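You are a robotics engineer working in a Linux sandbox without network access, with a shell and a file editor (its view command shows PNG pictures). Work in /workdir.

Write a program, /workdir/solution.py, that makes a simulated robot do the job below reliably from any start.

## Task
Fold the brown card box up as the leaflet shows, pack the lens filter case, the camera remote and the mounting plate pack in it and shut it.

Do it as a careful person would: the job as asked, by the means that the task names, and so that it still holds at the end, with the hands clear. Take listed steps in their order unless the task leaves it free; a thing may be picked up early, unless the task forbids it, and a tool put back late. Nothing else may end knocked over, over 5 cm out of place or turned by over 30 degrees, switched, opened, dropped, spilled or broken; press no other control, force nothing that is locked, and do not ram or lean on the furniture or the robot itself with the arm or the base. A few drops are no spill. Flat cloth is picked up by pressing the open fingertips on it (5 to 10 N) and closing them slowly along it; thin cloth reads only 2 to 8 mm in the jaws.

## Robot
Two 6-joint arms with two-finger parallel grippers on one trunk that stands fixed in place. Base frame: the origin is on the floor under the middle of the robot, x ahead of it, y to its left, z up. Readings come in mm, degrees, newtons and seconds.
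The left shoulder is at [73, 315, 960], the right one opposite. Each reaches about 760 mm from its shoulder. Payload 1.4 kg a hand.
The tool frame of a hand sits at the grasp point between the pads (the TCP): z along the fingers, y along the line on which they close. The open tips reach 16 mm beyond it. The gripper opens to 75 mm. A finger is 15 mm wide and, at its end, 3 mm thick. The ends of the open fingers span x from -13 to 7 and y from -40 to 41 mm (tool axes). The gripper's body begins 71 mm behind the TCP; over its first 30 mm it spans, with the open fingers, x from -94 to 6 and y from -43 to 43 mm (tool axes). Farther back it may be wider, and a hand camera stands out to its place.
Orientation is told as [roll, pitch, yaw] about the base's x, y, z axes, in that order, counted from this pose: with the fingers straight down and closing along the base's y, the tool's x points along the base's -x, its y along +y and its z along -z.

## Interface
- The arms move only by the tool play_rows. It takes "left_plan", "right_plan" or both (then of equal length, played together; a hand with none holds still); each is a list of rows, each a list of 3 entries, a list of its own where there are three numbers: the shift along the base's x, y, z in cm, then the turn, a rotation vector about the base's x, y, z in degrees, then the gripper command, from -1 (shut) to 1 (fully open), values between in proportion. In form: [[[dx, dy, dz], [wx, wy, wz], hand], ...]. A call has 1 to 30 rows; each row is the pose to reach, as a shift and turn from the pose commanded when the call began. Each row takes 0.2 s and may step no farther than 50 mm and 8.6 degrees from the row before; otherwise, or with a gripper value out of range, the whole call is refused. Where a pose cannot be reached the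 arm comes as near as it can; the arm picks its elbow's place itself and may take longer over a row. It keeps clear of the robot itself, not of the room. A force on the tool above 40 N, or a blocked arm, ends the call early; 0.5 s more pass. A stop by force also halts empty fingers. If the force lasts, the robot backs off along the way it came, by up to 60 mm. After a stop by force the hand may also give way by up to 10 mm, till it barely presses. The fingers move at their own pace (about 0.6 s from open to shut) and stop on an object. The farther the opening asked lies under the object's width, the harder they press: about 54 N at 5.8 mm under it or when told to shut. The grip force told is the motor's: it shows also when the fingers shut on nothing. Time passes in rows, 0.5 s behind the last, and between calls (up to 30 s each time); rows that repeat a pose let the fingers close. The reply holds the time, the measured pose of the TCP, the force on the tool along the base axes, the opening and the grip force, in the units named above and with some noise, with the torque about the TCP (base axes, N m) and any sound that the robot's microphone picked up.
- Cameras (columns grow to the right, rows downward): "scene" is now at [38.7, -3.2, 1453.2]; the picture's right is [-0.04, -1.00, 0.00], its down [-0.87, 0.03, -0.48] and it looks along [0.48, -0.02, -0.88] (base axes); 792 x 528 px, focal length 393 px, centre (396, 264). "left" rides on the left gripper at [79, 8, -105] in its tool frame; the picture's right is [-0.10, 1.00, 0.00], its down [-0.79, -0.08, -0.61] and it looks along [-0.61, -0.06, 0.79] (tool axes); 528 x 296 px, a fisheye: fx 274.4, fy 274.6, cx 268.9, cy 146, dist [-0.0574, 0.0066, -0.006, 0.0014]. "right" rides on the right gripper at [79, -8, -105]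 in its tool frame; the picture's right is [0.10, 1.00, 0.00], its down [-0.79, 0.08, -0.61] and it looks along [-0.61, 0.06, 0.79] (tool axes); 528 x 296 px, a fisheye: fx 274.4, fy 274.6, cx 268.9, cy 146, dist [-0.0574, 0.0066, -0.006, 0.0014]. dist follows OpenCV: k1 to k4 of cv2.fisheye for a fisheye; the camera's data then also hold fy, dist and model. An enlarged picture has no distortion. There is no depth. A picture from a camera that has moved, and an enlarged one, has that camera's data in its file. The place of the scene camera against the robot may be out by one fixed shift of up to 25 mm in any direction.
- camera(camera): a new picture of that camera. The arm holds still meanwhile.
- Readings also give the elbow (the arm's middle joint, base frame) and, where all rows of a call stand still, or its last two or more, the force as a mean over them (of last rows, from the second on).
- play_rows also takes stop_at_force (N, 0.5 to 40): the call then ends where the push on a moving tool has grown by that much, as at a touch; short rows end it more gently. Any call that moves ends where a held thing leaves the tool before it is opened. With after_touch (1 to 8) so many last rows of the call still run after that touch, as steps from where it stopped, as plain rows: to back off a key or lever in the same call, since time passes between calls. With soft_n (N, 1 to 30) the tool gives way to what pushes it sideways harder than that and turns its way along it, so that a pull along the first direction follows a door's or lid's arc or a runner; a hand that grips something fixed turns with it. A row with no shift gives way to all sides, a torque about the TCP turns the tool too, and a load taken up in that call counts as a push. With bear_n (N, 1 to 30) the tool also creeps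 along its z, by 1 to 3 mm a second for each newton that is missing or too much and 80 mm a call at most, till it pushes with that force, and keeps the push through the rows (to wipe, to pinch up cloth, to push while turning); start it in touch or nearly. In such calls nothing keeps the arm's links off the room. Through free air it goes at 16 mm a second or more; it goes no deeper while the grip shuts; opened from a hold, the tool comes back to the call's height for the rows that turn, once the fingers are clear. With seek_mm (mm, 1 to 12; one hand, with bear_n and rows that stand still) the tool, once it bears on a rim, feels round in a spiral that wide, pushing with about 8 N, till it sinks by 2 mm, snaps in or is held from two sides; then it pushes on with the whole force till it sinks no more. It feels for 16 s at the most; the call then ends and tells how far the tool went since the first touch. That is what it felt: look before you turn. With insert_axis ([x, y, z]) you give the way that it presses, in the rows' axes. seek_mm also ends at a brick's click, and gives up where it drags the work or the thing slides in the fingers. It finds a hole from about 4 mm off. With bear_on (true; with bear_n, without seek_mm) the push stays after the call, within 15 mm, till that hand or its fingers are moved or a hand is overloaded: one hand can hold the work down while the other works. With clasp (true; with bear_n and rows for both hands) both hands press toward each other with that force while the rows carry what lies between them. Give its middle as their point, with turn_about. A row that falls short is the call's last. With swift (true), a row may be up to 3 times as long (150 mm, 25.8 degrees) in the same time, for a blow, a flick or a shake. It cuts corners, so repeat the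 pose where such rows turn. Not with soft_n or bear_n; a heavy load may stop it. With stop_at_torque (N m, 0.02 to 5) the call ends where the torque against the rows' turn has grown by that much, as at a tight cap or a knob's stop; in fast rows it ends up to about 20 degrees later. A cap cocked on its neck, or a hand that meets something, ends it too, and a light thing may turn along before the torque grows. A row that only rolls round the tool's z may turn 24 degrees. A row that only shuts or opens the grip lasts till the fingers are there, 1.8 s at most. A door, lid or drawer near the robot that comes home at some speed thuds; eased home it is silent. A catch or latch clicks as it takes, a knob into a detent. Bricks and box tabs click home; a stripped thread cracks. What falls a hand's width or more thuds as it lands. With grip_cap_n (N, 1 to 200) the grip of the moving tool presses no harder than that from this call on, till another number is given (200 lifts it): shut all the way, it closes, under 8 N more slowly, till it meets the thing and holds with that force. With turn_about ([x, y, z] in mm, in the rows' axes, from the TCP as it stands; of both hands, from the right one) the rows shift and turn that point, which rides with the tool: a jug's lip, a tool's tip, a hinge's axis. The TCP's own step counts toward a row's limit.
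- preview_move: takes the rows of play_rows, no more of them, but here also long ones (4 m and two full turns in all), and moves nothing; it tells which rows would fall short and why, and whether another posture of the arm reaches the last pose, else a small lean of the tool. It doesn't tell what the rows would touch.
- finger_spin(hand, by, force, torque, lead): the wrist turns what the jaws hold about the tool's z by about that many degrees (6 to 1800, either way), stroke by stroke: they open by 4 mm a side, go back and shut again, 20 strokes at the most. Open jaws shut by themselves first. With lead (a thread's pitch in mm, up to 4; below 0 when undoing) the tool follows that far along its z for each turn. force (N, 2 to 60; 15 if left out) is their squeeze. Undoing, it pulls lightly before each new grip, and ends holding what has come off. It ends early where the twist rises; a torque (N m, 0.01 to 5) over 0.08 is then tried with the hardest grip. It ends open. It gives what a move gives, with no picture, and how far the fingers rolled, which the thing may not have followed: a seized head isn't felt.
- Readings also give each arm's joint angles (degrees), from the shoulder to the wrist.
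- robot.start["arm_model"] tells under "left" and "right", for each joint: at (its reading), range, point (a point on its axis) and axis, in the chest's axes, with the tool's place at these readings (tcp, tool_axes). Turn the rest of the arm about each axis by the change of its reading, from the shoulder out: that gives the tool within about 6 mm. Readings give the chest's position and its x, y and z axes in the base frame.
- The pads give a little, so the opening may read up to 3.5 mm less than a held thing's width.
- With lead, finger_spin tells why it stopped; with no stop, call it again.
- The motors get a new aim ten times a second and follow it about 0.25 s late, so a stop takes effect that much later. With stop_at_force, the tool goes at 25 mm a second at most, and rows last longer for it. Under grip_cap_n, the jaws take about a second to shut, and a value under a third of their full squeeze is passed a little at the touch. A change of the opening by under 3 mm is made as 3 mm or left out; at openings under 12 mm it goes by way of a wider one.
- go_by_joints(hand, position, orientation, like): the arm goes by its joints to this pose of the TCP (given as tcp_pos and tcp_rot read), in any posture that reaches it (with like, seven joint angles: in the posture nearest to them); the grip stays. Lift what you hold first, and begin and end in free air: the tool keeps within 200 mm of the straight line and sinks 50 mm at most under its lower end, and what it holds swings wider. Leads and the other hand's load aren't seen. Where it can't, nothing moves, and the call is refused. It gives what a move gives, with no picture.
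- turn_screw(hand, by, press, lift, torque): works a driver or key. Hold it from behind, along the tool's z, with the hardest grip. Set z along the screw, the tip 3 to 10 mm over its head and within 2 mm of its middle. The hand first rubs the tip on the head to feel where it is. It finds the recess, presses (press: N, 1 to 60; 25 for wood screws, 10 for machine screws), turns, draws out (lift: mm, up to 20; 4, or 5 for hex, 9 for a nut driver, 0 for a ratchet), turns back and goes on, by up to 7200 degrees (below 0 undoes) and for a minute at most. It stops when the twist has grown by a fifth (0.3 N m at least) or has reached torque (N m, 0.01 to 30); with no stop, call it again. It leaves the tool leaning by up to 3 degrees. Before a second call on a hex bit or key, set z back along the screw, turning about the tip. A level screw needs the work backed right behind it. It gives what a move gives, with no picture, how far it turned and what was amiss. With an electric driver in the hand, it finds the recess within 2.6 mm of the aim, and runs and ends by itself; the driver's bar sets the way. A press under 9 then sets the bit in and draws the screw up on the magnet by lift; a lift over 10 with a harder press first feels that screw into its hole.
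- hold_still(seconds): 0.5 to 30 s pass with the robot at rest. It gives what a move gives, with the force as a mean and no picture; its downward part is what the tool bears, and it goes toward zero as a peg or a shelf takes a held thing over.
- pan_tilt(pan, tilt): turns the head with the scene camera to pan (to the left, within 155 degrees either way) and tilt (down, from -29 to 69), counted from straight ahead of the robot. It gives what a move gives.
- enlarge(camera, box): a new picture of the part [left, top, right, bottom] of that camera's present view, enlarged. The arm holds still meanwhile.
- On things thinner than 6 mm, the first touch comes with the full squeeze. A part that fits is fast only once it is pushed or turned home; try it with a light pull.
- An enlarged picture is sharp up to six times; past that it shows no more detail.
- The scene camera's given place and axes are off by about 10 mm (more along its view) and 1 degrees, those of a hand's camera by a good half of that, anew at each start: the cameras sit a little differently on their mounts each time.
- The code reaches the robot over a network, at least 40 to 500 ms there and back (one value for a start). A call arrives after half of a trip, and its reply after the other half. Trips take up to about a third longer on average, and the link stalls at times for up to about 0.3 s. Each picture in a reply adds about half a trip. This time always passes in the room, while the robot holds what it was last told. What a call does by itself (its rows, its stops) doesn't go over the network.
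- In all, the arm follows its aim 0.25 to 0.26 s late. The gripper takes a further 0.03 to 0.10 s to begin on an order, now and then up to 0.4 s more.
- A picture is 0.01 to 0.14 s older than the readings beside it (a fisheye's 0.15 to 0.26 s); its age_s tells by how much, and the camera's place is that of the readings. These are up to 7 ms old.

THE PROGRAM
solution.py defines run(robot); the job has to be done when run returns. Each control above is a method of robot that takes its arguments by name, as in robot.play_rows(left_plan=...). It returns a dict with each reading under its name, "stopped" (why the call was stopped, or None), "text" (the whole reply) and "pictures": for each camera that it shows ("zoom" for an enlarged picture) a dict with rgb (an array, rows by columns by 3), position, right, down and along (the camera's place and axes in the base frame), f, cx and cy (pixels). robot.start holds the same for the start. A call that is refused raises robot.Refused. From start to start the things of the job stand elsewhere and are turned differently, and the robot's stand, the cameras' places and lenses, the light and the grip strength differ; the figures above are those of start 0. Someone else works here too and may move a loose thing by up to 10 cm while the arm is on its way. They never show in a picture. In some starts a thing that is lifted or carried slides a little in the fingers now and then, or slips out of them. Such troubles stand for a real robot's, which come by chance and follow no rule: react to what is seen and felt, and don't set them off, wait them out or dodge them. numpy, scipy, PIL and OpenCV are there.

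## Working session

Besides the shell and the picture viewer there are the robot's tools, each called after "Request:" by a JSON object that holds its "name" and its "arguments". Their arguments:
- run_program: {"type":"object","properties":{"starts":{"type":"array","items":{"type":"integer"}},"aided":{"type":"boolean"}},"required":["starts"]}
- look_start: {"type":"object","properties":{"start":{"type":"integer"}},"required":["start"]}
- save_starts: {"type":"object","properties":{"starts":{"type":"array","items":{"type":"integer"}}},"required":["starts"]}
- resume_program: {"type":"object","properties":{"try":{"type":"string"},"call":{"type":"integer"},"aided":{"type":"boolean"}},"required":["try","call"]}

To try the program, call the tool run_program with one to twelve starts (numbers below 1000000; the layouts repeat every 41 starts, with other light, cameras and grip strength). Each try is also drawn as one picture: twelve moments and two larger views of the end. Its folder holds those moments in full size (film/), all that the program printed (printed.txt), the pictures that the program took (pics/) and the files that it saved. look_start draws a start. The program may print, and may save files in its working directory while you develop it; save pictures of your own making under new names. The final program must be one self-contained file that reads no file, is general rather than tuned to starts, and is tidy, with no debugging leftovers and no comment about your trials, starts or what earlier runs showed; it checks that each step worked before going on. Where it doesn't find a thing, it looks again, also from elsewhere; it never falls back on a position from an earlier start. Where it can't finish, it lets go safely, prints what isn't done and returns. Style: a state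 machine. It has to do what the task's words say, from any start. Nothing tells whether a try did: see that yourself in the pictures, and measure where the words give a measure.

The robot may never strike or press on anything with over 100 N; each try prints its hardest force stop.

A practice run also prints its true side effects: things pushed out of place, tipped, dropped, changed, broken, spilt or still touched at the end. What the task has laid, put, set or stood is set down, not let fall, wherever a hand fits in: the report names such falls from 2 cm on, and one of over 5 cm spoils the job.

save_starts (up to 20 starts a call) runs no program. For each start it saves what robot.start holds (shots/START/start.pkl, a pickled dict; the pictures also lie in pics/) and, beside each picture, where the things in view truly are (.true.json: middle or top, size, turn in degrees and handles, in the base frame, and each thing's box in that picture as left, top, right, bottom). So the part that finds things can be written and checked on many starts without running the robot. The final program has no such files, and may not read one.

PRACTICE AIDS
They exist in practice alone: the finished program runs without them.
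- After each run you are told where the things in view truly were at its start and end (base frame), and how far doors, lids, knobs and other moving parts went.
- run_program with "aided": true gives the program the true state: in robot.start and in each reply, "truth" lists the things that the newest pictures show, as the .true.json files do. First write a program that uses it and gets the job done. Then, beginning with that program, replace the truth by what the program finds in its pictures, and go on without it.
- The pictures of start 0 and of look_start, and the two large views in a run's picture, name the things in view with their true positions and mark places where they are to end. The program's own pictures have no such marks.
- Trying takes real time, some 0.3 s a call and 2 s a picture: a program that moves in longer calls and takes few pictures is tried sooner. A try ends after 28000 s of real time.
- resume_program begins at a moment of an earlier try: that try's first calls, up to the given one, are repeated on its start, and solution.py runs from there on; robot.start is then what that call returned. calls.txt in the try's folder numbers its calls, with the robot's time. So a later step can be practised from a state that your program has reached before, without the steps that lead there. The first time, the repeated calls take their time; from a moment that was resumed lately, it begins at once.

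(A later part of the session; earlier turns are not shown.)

View /workdir/view/a.png

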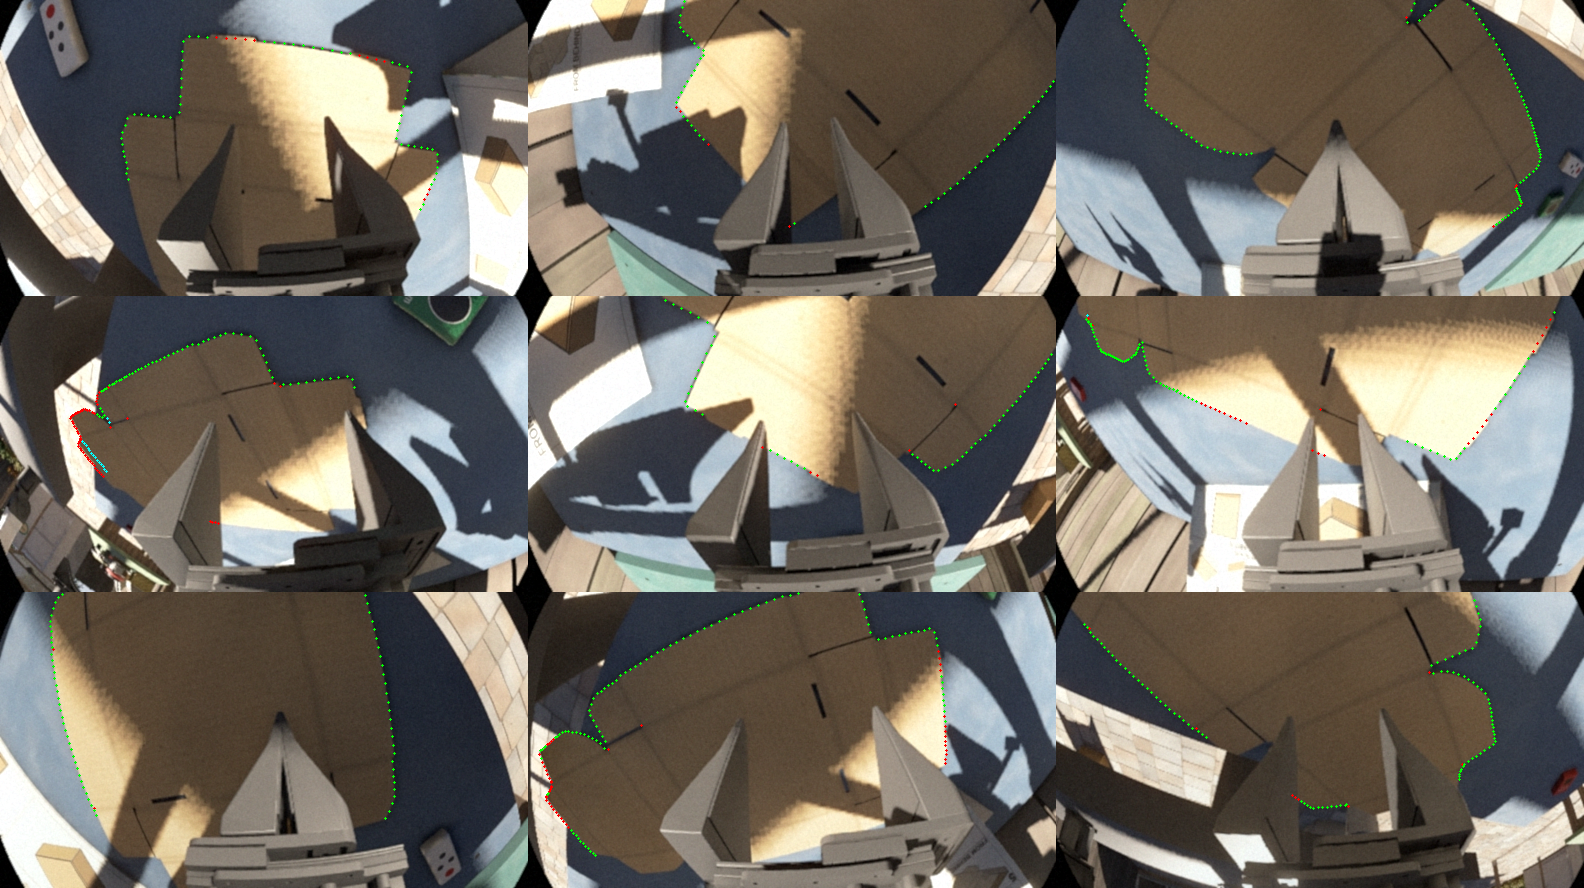

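```bash
cd /workdir && ls && wc -l src/*.py && cat src/a_geometry.py src/b_rig.py
```

```text
__pycache__
dev
pics
runs
shots
solution.py
src
start0
tools
view
  182 src/a_geometry.py
  246 src/b_rig.py
   94 src/c_model.py
  123 src/d_vision.py
  569 src/e_skills.py
  285 src/f_job.py
 1499 total
"""Fold a card mailer box from its flat blank, pack three things in it and shut it.

Lengths are in mm, angles in degrees, forces in N. The box frame has its origin in the middle of
the box's floor, b towards the front wall and a across it, away from the robot.
"""
import re

import cv2
import numpy as np
from scipy import ndimage, optimize
from scipy.spatial.transform import Rotation

TABLE = 740.0
HANDS = ("left", "right")


# ---------------------------------------------------------------------------------------------
# Geometry
# ---------------------------------------------------------------------------------------------

def vec(*values):
    return np.array(values, float)


UP = vec(0, 0, 1)
FINGERS_DOWN = np.diag([-1.0, 1.0, -1.0])


def sind(angle):
    return np.sin(np.radians(angle))


def cosd(angle):
    return np.cos(np.radians(angle))


def atand(y, x):
    return np.degrees(np.arctan2(y, x))


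def wrap(angle, period=360):
    return (angle + period / 2) % period - period / 2


def length(v):
    return np.linalg.norm(v, axis=-1)


def unit(v):
    return v / length(v)[..., None]


def turn(axis, angle):
    """Rotation matrices about the x, y or z axis (0, 1, 2)."""
    i, j = (axis + 1) % 3, (axis + 2) % 3
    matrix = np.zeros(np.shape(angle) + (3, 3))
    matrix[..., axis, axis] = 1
    matrix[..., i, i] = matrix[..., j, j] = cosd(angle)
    matrix[..., j, i] = sind(angle)
    matrix[..., i, j] = -sind(angle)
    return matrix


def frame(z, x):
    """Tool axes with the fingers along z and the hand's camera towards x."""
    z = unit(z)
    x = unit(x - z * (z @ x))
    return np.stack([x, np.cross(z, x), z], axis=1)


def angle_between(first, second):
    cosine = ((first * second).sum(axis=(-1, -2)) - 1) / 2
    return np.degrees(np.arccos(np.clip(cosine, -1, 1)))


class Place:
    """A place and heading on the table."""

    def __init__(self, x, y, yaw):
        self.x, self.y, self.yaw = float(x), float(y), float(yaw)
        self.origin = vec(x, y, TABLE)
        self.axes = turn(2, yaw)

    def point(self, a, b, z=0):
        return self.origin + self.axes @ vec(a, b, z)

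    def vector(self, a, b, z=0):
        return self.axes @ vec(a, b, z)

    def world(self, points):
        return self.origin + points @ self.axes.T

    def local(self, points):
        return (points - self.origin) @ self.axes

    def towards(self, other, share):
        x, y, _ = self.origin + share * (other.origin - self.origin)
        return Place(x, y, self.yaw + share * wrap(other.yaw - self.yaw))

    def near(self, other, distance, angle):
        return (length(self.origin - other.origin) < distance
                and abs(wrap(self.yaw - other.yaw)) < angle)


# ---------------------------------------------------------------------------------------------
# Arm model
# ---------------------------------------------------------------------------------------------

SHOULDER = {"left": vec(60, 300, 960), "right": vec(60, -300, 960)}
WRIST_TO_TOOL = vec(44, 0, 166.3)
TIP = vec(0, 0, 16)
JOINT_STIFFNESS = vec(80, 80, 80, 10, 10, 10)
JOINT_FRICTION = vec(0.5, 0.9, 0.7, 0.12, 0.1, 0.05)


def inverse_kinematics(hand, position, axes):
    """Joint angles for tool poses, and the margin that is left to the arm's limits."""
    wrist = position - axes @ WRIST_TO_TOOL - SHOULDER[hand]
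    j1 = atand(wrist[..., 1], wrist[..., 0])
    tool = turn(2, -j1) @ axes
    x, z = tool[..., 0], tool[..., 2]
    j5 = np.degrees(np.arcsin(np.clip(z[..., 1], -1, 1)))
    pitch = atand(-z[..., 2], z[..., 0])
    unrolled = -turn(1, pitch)[..., 2]
    j6 = atand((x * np.cross(z, unrolled)).sum(-1), (x * unrolled).sum(-1))
    out = length(wrist[..., :2]) - 20 - 74 * cosd(pitch)
    rise = wrist[..., 2] + 74 * sind(pitch)
    upper, fore = 264.0, np.hypot(245, 60)
    spare = upper + fore - np.hypot(out, rise)
    span = np.clip(np.hypot(out, rise), 20, upper + fore - 1e-6)

    def corner(side, opposite):
        return np.degrees(np.arccos((side**2 + span**2 - opposite**2) / (2 * side * span)))

    j2 = 90 - atand(rise, out) - corner(upper, fore)
    forearm = atand(rise, out) - corner(fore, upper) - atand(60, 245)
    j3, j4 = 90 - forearm - j2, pitch + forearm
    margin = np.min([spare, 175 - j3, 88 - abs(j4), 88 - abs(j5), 118 - abs(j6)], axis=0)
    return np.stack([j1, j2, j3, j4, j5, j6], axis=-1), margin


def forward_kinematics(hand, joints):
    """The joints' places and axes, and the tool's pose."""
    links = ((2, 0, (20, 0, 0)), (1, 0, (0, 0, 264)), (1, -90, (245, 0, 60)),
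             (1, 0, (74, 0, 0)), (2, 0, (0, 0, 0)), (0, 0, (0, 0, 0)))
    place = SHOULDER[hand] + 0 * joints[..., :3]
    axes, places, directions = np.eye(3), [], []
    for index, (axis, offset, link) in enumerate(links):
        axes = axes @ turn(axis, joints[..., index] + offset)
        places.append(place)
        directions.append(axes[..., axis])
        place = place + axes @ vec(*link)
    axes = axes @ turn(1, 90)
    return np.stack(places, -2), np.stack(directions, -2), place + axes @ WRIST_TO_TOOL, axes


def loaded(hand, position, axes, force, at):
    """The pose to command so that the soft arm, held at a pose, pushes with a force at a point."""
    joints = inverse_kinematics(hand, position, axes)[0]
    places, directions, free, free_axes = forward_kinematics(hand, joints)
    torque = (np.cross(directions, at[..., None, :] - places) * force[..., None, :]).sum(-1) / 1000
    _, _, bent, bent_axes = forward_kinematics(hand, joints + np.degrees(torque / JOINT_STIFFNESS))
    return position + bent - free, bent_axes @ np.swapaxes(free_axes, -1, -2) @ axes


def strain(hand, tips, axes):
    """A cost for rows of fingertip poses: nearness to the limits, and friction felt at the tool."""
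    position = tips - axes @ TIP
    joints, margin = inverse_kinematics(hand, position, axes)
    places, directions, tool, _ = forward_kinematics(hand, joints)
    levers = np.cross(directions, tool[..., None, :] - places) / 1000
    jacobian = np.concatenate([levers, directions], axis=-1) + 1e-6 * np.eye(6)
    friction = length(abs(np.linalg.inv(jacobian)[..., :3, :]) @ JOINT_FRICTION).max(-1)
    margin = margin.min(-1)
    return np.minimum(friction, 30) + 0.3 * np.maximum(0, 20 - margin) + 5 * np.maximum(0, 3 - margin)


def sag(hand, tip, axes, force, at):
    """How far the command has to lie from a pose for that force, in degrees or their like."""
    position = tip - axes @ TIP
    commanded, commanded_axes = loaded(hand, position, axes, force, at)
    return np.maximum(length(commanded - position) / 6, angle_between(commanded_axes, axes))


# ---------------------------------------------------------------------------------------------
# Robot interface
# ---------------------------------------------------------------------------------------------

class Stuck(Exception):
    """The job cannot go on."""


class Pose:
    """A command for one hand. Parts that are None stay as they were."""

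    def __init__(self, position=None, axes=None, width=None):
        self.position, self.axes, self.width = position, axes, width

    def after(self, former):
        return Pose(former.position if self.position is None else self.position,
                    former.axes if self.axes is None else self.axes,
                    former.width if self.width is None else self.width)

    def raised(self, height, width=None):
        return Pose(self.position + UP * height, self.axes, self.width if width is None else width)


def jaws(width):
    return Pose(width=width)


def aim(hand, tip, axes, width=None, force=None, at=None):
    """The command that puts the middle of the fingertips at a point, pushing with a force."""
    position = tip - axes @ TIP
    if force is not None and np.any(force):
        position, axes = loaded(hand, position, axes, force, tip if at is None else at)
    return Pose(position, axes, width)


PARKED = {"left": Pose(vec(250, 480, 1000), FINGERS_DOWN, 75),
          "right": Pose(vec(250, -480, 1000), FINGERS_DOWN, 75)}


class Rig:
    """Moves the arms to absolute poses.

    When the blank lies the other way round, the rig is mirrored: left and right change places in
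    all that is commanded and read, and the rest of the program sees the same job as ever.
    """

    def __init__(self, robot):
        self.robot = robot
        self.reading = robot.start
        self.sign = 1
        self.sounds = ""
        self.command = {hand: self.measured(hand, self.width(hand)) for hand in HANDS}

    def mirror(self):
        self.sign = -self.sign
        flip = np.diag([1.0, -1.0, 1.0])
        self.command = {other: Pose(flip @ pose.position, flip @ pose.axes @ flip, pose.width)
                        for other, pose in zip(HANDS[::-1], map(self.command.get, HANDS))}

    def real(self, hand):
        return hand if self.sign > 0 else HANDS[hand == "left"]

    def polar(self, v):
        return np.asarray(v, float) * (1, self.sign, 1)

    def axial(self, v):
        return np.asarray(v, float) * (self.sign, 1, self.sign)

    def read(self, hand, name):
        return self.reading[f"{self.real(hand)}_{name}"]

    def position(self, hand):
        return self.polar(self.read(hand, "tcp_pos"))

    def axes(self, hand):
        angles = self.axial(self.read(hand, "tcp_rot"))
        return Rotation.from_euler("xyz", angles, degrees=True).as_matrix() @ FINGERS_DOWN

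    def tip(self, hand):
        return self.position(hand) + self.axes(hand) @ TIP

    def force(self, hand):
        return self.polar(self.read(hand, "ft_force"))

    def torque(self, hand):
        return self.axial(self.read(hand, "ft_torque"))

    def width(self, hand):
        return self.read(hand, "opening")

    def squeeze(self, hand):
        return self.read(hand, "grasp_force")

    def measured(self, hand, width):
        return Pose(self.position(hand), self.axes(hand), width)

    def call(self, control, **arguments):
        reply = getattr(self.robot, control)(**arguments)
        if "left_tcp_pos" in reply:
            self.reading = reply
        self.sounds += " ".join(re.findall(r"heard: (.*)", reply["text"]))
        return reply

    def wait(self, seconds):
        self.call("hold_still", seconds=seconds)

    def travel(self, hand, pose):
        """Go through free air by the joints, or along a straight line if the robot finds no way."""
        angles = Rotation.from_matrix(pose.axes @ FINGERS_DOWN).as_euler("xyz", degrees=True)
        try:
            self.call("go_by_joints", hand=self.real(hand), position=self.polar(pose.position).tolist(),
                      orientation=self.axial(angles).tolist())
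            self.command[hand] = Pose(pose.position, pose.axes).after(self.command[hand])
        except self.robot.Refused:
            self.move(**{hand: [Pose(pose.position, pose.axes)]})

    def park(self, *hands):
        for hand in hands or HANDS:
            if length(self.position(hand) - PARKED[hand].position) > 30:
                self.travel(hand, PARKED[hand])

    def rows(self, paths, step, swing):
        """Cut the hands' paths into rows that the robot accepts."""
        rows = [{hand: self.command[hand] for hand in paths}]
        for index in range(max(map(len, paths.values()))):
            start = rows[-1]
            goal = {hand: path[min(index, len(path) - 1)].after(start[hand]) for hand, path in paths.items()}
            shifts = {hand: goal[hand].position - start[hand].position for hand in paths}
            turns = {hand: Rotation.from_matrix(goal[hand].axes @ start[hand].axes.T).as_rotvec()
                     for hand in paths}
            need = max(max(length(shifts[hand]) / step, np.degrees(length(turns[hand])) / swing)
                       for hand in paths)
            count = max(1, int(np.ceil(need - 1e-6)))
            for share in np.arange(1, count + 1) / count:
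                rows.append({hand: Pose(start[hand].position + share * shifts[hand],
                                        Rotation.from_rotvec(share * turns[hand]).as_matrix() @ start[hand].axes,
                                        goal[hand].width) for hand in paths})
        return rows[1:]

    def encode(self, hand, pose):
        start = self.command[hand]
        twist = Rotation.from_matrix(pose.axes @ start.axes.T).as_rotvec(degrees=True)
        return [self.polar((pose.position - start.position) / 10).tolist(), self.axial(twist).tolist(),
                float(np.clip(pose.width / 37.5 - 1, -1, 1))]

    def move(self, step=30, swing=7, rest=0, **options):
        """Play paths (left=[...], right=[...]) and rest for some rows. False if an arm was stopped."""
        paths = {hand: options.pop(hand) for hand in HANDS if hand in options}
        rows = self.rows(paths, step, swing)
        rows += rows[-1:] * rest
        while rows:
            batch, rows = rows[:30], rows[30:]
            plans = {f"{self.real(hand)}_plan": [self.encode(hand, row[hand]) for row in batch] for hand in paths}
            reply = self.call("play_rows", **plans, **options)
            stop = re.search(r"stopped in row (\d+)", reply["text"])
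            if not stop and "out of reach" not in reply["text"]:
                self.command.update(batch[-1])
                continue
            done = min(int(stop.group(1)), len(batch)) if stop else len(batch)
            self.command.update({hand: self.measured(hand, batch[done - 1][hand].width) for hand in paths})
            if "left the tool" not in reply["text"]:
                return False
            rows = batch[done - 1:] + rows
            rows = self.rows({hand: [row[hand] for row in rows] for hand in paths}, 49, 8.5)
        return True

    def settle(self, hand, pose, times=1):
        """Take out the arm's droop at a pose in free air, and tell how far the command now leads."""
        for _ in range(times):
            error = pose.position - self.position(hand)
            if length(error) < 1.5:
                break
            command = self.command[hand]
            self.move(**{hand: [Pose(command.position + error, pose.axes @ self.axes(hand).T @ command.axes)]})
        return self.command[hand].position - pose.position

    def lift(self, hand, height, width=None):
        self.move(**{hand: [self.measured(hand, self.command[hand].width).raised(height, width)]}, step=25)


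class Plane:
    """A hand at work in the upright plane across a crease.

    u runs inward from the crease and z up from the table. Roll tips the hand's body inward. Side
    tells at which end of the crease the hand's camera is, and lean tips the hand that way.
    """

    def __init__(self, rig, hand, origin, inward, side=1, lean=0):
        self.rig, self.hand, self.origin, self.inward = rig, hand, origin, inward
        self.side, self.lean = side, lean
        self.along = np.cross(UP, inward)
        self.bias = vec(0, 0, 0)
        self.level = 0.0

    def point(self, u, z):
        return self.origin + self.inward * u + UP * z

    def axes(self, roll):
        camera = self.along * self.side
        body = (UP * cosd(roll) + self.inward * sind(roll)) * cosd(self.lean) + camera * sind(self.lean)
        return frame(-body, camera)

    def pose(self, u, z, roll, width, finger=0, push=(0, 0), at=None):
        """The fingertips' middle, or a point that lies `finger` inward of it, at (u, z)."""
        axes = self.axes(roll + self.level)
        tip = self.point(u, z) + self.bias - finger * self.side * axes[:, 1]
        force = self.inward * push[0] + UP * push[1]
        return aim(self.hand, tip, axes, width, force, self.point(*((u, z) if at is None else at)))

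    def span(self, inner, outer, push=(0, 0), at=None):
        """The two fingertips at the given points."""
        gap = inner - outer
        return self.pose(*(inner + outer) / 2, -atand(gap[1], gap[0]), length(gap), push=push, at=at)

    def straddle(self, u, z, roll, width, push=(0, 0)):
        """The outer fingertip at (u, z)."""
        return self.span(vec(u, z) + width * vec(cosd(roll), -sind(roll)), vec(u, z), push)

    def where(self, finger=0):
        tip = self.rig.tip(self.hand) + finger * self.side * self.rig.axes(self.hand)[:, 1] - self.origin
        return vec(tip @ self.inward, tip[2])

    def roll(self):
        return np.degrees(np.arcsin(-self.side * self.rig.axes(self.hand)[2, 1]))

    def width(self):
        return self.rig.width(self.hand)

    def pressure_centre(self):
        """How far inward of the fingertips' middle the table's reaction acts."""
        return -1000 * (self.rig.torque(self.hand) @ self.along) / max(self.rig.force(self.hand)[2], 3)

    def go(self, *poses, **options):
        return self.rig.move(**{self.hand: poses}, **options)

    def arrive(self, above, ready, times=1):
        """Travel to one pose, go on to the next and take out the droop there."""
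        self.rig.travel(self.hand, above)
        self.go(ready, rest=1, grip_cap_n=200)
        self.bias = self.bias + self.rig.settle(self.hand, ready, times)

    def keys(self, keys):
        return (np.array([self.point(u, z) for u, z, _ in keys]),
                np.array([self.axes(roll) for _, _, roll in keys]))
```

```bash
cd /workdir && cat src/c_model.py src/d_vision.py
```

```text
# ---------------------------------------------------------------------------------------------
# The box and the things to pack
# ---------------------------------------------------------------------------------------------

HALF = 91.6
WALL = 59.0
LID = 173.0
CARD = 3.0

ITEMS = {"lens filter case": (54, 54), "camera remote": (34, 82), "mounting plate pack": (44, 66)}
ITEM_HEIGHT = 16.0


def both_sides(points):
    """A closed outline from its half at a > 0."""
    return points + [(-a, b) for a, b in points[::-1]]


def panel_table():
    """For each panel: its parent, a point on its crease, the way inward from there, its outline."""
    panels = {
        "floor": (None, (0, 0), (0, 1), both_sides([(HALF, -HALF), (HALF, HALF)])),
        "front": ("floor", (0, HALF), (0, -1), both_sides([(HALF, HALF), (HALF, 150.6)])),
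        "top": ("front", (0, 150.6), (0, -1), both_sides([(89, 150.6), (89, 157.4)])),
        "inner": ("top", (0, 157.4), (0, -1), both_sides([(88, 157.4), (86, 214.5)])),
        "back": ("floor", (0, -HALF), (0, 1), both_sides([(HALF, -150.7), (HALF, -HALF)])),
        "lid": ("back", (0, -150.7), (0, 1), both_sides([(87.5, -323.7), (87.5, -150.7)])),
        "flap": ("lid", (0, -323.7), (0, 1), both_sides([(70.5, -374), (82.5, -323.7)])),
    }
    ear = [(94.5, 88.4), (149, 88.4), (149, 127), (137.5, 147.7), (94.5, 147.7)]
    wing = [(87, -157.4), (102, -161), (116, -174), (128, -192), (138, -212.5), (138, -296.5), (87, -316.5)]
    for name, sign in (("near", -1), ("far", 1)):
        side = [(HALF, -88.4), (150.8, -88.4), (150.8, 88.4), (HALF, 88.4)]
        panels[name] = ("floor", (sign * HALF, 0), (-sign, 0), [(sign * a, b) for a, b in side])
        panels[name + " wing"] = ("lid", (sign * 87, -255), (-sign, 0), [(sign * a, b) for a, b in wing])
        for end, way in ((" front ear", 1), (" back ear", -1)):
            panels[name + end] = (name, (sign * 120, way * 88.4), (0, -way), [(sign * a, way * b) for a, b in ear])
    return panels


PANELS = panel_table()
PARENTS = [list(PANELS).index(parent) for parent, *_ in PANELS.values() if parent]
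CREASE_POINTS = np.array([(*point, 0) for _, point, _, _ in PANELS.values()], float)
CREASE_AXES = np.array([turn(2, atand(inward[1], inward[0])) for _, _, inward, _ in PANELS.values()])
EARS = ("near front ear", "far front ear", "far back ear", "near back ear")
DEPTH = {"near": WALL, "far": WALL, "inner": 57, "near wing": 51, "far wing": 51, "flap": 50}
PLAY = {"near": 55, "far": 55, "inner": 20, "near wing": 25, "far wing": 25, "flap": 45}


class Box:
    """Where the box is and how far each panel is folded."""

    def __init__(self, place, angles=None):
        self.place = place
        self.angles = dict.fromkeys(PANELS, 0.0) | (angles or {})

    def changed(self, place=None, **angles):
        return Box(place or self.place, self.angles | angles)

    def transforms(self):
        """For each panel, the turn and shift that take it from the flat blank into the robot's frame."""
        folds = CREASE_AXES @ turn(1, vec(*map(self.angles.get, PANELS))) @ np.swapaxes(CREASE_AXES, 1, 2)
        turns, shifts = [self.place.axes], [self.place.point(0, 0, CARD / 2)]
        for parent, fold, pivot in zip(PARENTS, folds[1:], CREASE_POINTS[1:]):
            turns.append(turns[parent] @ fold)
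            shifts.append(shifts[parent] + (turns[parent] - turns[-1]) @ pivot)
        return np.array(turns), np.array(shifts)

    def outlines(self):
        """The panels' corners in the robot's frame."""
        return {name: np.array(PANELS[name][3]) @ axes[:, :2].T + shift
                for name, axes, shift in zip(PANELS, *self.transforms())}

    def footprint(self):
        return np.concatenate(list(self.outlines().values()))[:, :2]


def ray(angle):
    """The direction (u, z) of a panel that is folded up by this angle."""
    return vec(-cosd(angle), sind(angle))


def on_inner_wall(fold, distance):
    """A point (u, z) on the outside of the inner wall, rolled over the upright front wall."""
    top = max(5, fold - 115)
    return vec(0, CARD / 2 + WALL) + 6.8 * ray(90 + top) + distance * ray(90 + fold) + CARD / 2 * ray(fold)


def on_lid(back, lid, distance, inside=0):
    """A point (u, z) on the lid, seen from the back wall's crease."""
    return (vec(0, CARD / 2) + WALL * ray(back) + distance * ray(back + lid)
            + inside * ray(back + lid + 90))


# ---------------------------------------------------------------------------------------------
# Seeing
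# ---------------------------------------------------------------------------------------------

class View:
    """A picture and its camera, in the rig's frame."""

    def __init__(self, picture, sign):
        flip = vec(1, sign, 1)
        self.rgb = np.float32(picture["rgb"][:, ::sign])
        self.size = vec(*self.rgb.shape[1::-1])
        self.position = flip * picture["position"]
        self.axes = np.stack([sign * flip * picture["right"], flip * picture["down"], flip * picture["along"]], axis=1)
        self.focal = picture["f"]
        self.centre = vec(picture["cx"] if sign > 0 else self.size[0] - picture["cx"], picture["cy"]) - 0.5
        self.fisheye = picture.get("dist")
        smooth = cv2.GaussianBlur(self.rgb, (0, 0), 0.7) + 8
        self.warmth = np.log(smooth[..., 0] / smooth[..., 2])
        self.light = np.log(smooth.mean(axis=-1))
        self.hidden = None

    def project(self, points):
        local = (points - self.position) @ self.axes
        flat, depth = local[..., :2], local[..., 2]
        if self.fisheye is None:
            return self.centre + self.focal * flat / np.maximum(depth, 1)[..., None]
        radius = length(flat) + 1e-9
        angle = np.minimum(np.arctan2(radius, depth), 1.5)
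        bent = angle * np.polyval([*self.fisheye[::-1], 1], angle**2)
        return self.centre + self.focal * flat * (bent / radius)[..., None]

    def shows(self, points):
        pixels = self.project(points)
        inside = ((pixels > 1) & (pixels < self.size - 2)).all(axis=-1)
        if self.fisheye is not None:
            inside &= length(pixels - self.centre) < 0.98 * self.focal
        return inside if self.hidden is None else inside & (self.sample(self.hidden, points) == 0)

    def sample(self, image, points):
        pixels = np.float32(self.project(points))
        rows = pixels.reshape(-1, pixels.shape[-2], 2)
        values = cv2.remap(image, rows, None, cv2.INTER_LINEAR, borderMode=cv2.BORDER_REPLICATE)
        return values.reshape(pixels.shape[:-1] + image.shape[2:])


def edge_table(spacing):
    """Points along the edges of both faces of all panels, and the half planes that bound each panel."""
    rows, bounds = [], np.zeros((len(PANELS), 7, 3))
    for index, (*_, outline) in enumerate(PANELS.values()):
        outline = np.array([(a, b, 0) for a, b in outline], float)
        for number, (start, end) in enumerate(zip(outline, np.roll(outline, -1, axis=0))):
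            out = np.cross(unit(end - start), UP)
            out *= np.sign(out @ (start - outline.mean(axis=0)))
            bounds[index, number] = *out[:2], -out @ start
            count = round(length(end - start) / spacing)
            rows += [(start + (end - start) * (step + 0.5) / count + face * CARD / 2, out, face, vec(index, 0, 0))
                     for step in range(count) for face in (UP, -UP)]
    points, outs, faces, panels = np.swapaxes(np.array(rows), 0, 1)
    return points, outs, faces, panels[:, 0].astype(int), bounds


EDGE_POINTS, EDGE_OUTS, EDGE_FACES, EDGE_PANELS, BOUNDS = edge_table(7)


def edge_points(box, chosen):
    turns, shifts = box.transforms()
    panels = EDGE_PANELS[chosen]
    return np.einsum("nij,nj->ni", turns[panels], EDGE_POINTS[chosen]) + shifts[panels]


def card_on_rays(box, eye, points):
    """How far beyond each point the ray from the eye first meets card; inf where it meets none."""
    turns, shifts = box.transforms()
    start = (eye - shifts)[:, None] @ turns
    way = (points - eye) @ turns
    share = -start[..., 2] / (way[..., 2] + 1e-9)
    hits = start + share[..., None] * way
    hits[..., 2] = 1
    inside = (hits @ np.swapaxes(BOUNDS, 1, 2)).max(axis=-1) <= 0
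    return (np.where(inside & (share > 0), share, np.inf).min(axis=0) - 1) * length(points - eye)


class Edges:
    """The edges of the box that a camera sees: its outline against the table, and edges in front of more card."""

    def __init__(self, box, view):
        turns = box.transforms()[0][EDGE_PANELS]
        points = edge_points(box, slice(None))
        outs, faces = (np.einsum("nij,nj->ni", turns, part) for part in (EDGE_OUTS, EDGE_FACES))
        rays = unit(points - view.position)
        chosen = np.flatnonzero(((outs * rays).sum(-1) * (faces * rays).sum(-1) < 0) & view.shows(points))
        points, outs, faces, rays = points[chosen], outs[chosen], faces[chosen], rays[chosen]
        across = np.cross(rays, np.cross(outs, faces))
        normals = unit(across) * np.sign((across * (outs + faces)).sum(-1))[:, None]
        behind = card_on_rays(box, view.position, np.concatenate([points + 3 * normals, points + 7 * normals]))
        behind = behind.reshape(2, -1).min(axis=0)
        keep = (behind > 12) & (length(across) > 0.3)
        self.chosen, self.points, self.normals = chosen[keep], points[keep], normals[keep]
        self.outer = np.isinf(behind[keep])

    def beside(self, offsets):
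        return self.points[:, None] + self.normals[:, None] * np.reshape(offsets, (-1, 1))


def card_map(view, edges):
    """From 1 on brown card to -1 on the table, by the colours found on both sides of the outline."""
    inside, beyond = view.sample(view.warmth, edges.beside([-12, -8, 8, 12])[edges.outer]).reshape(-1, 2, 2).transpose(1, 0, 2)
    card, table = np.percentile(inside, 60), np.percentile(beyond, 40)
    return np.clip((view.warmth - (card + table) / 2) / (0.35 * max(card - table, 0.3)), -1, 1)


def match(view, card, edges, reach):
    """How far outward of each edge point the picture shows the card's edge, and how clearly (0 to 1)."""
    step = max(0.5, reach / 12)
    offsets = step * np.arange(-round(reach / step) - 4, round(reach / step) + 5)
    profiles = view.sample(card, edges.beside(offsets))
    drops = ndimage.correlate1d(profiles, vec(1, 1.5, 1.5, 1, 0, -1, -1.5, -1.5, -1) / 10, axis=1)[:, 3:-3]
    best = 1 + np.argmax(drops[:, 1:-1] - 0.2 * abs(offsets[4:-4]) / reach, axis=1)
    before, peak, after = (drops[np.arange(len(best)), best + k] for k in (-1, 0, 1))
    fraction = np.clip((after - before) / (2 * np.maximum(2 * peak - before - after, 1e-3)), -0.5, 0.5)
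    return offsets[best + 3] + step * fraction, np.clip(2 * peak - 0.3, 0, 1) * edges.outer
```

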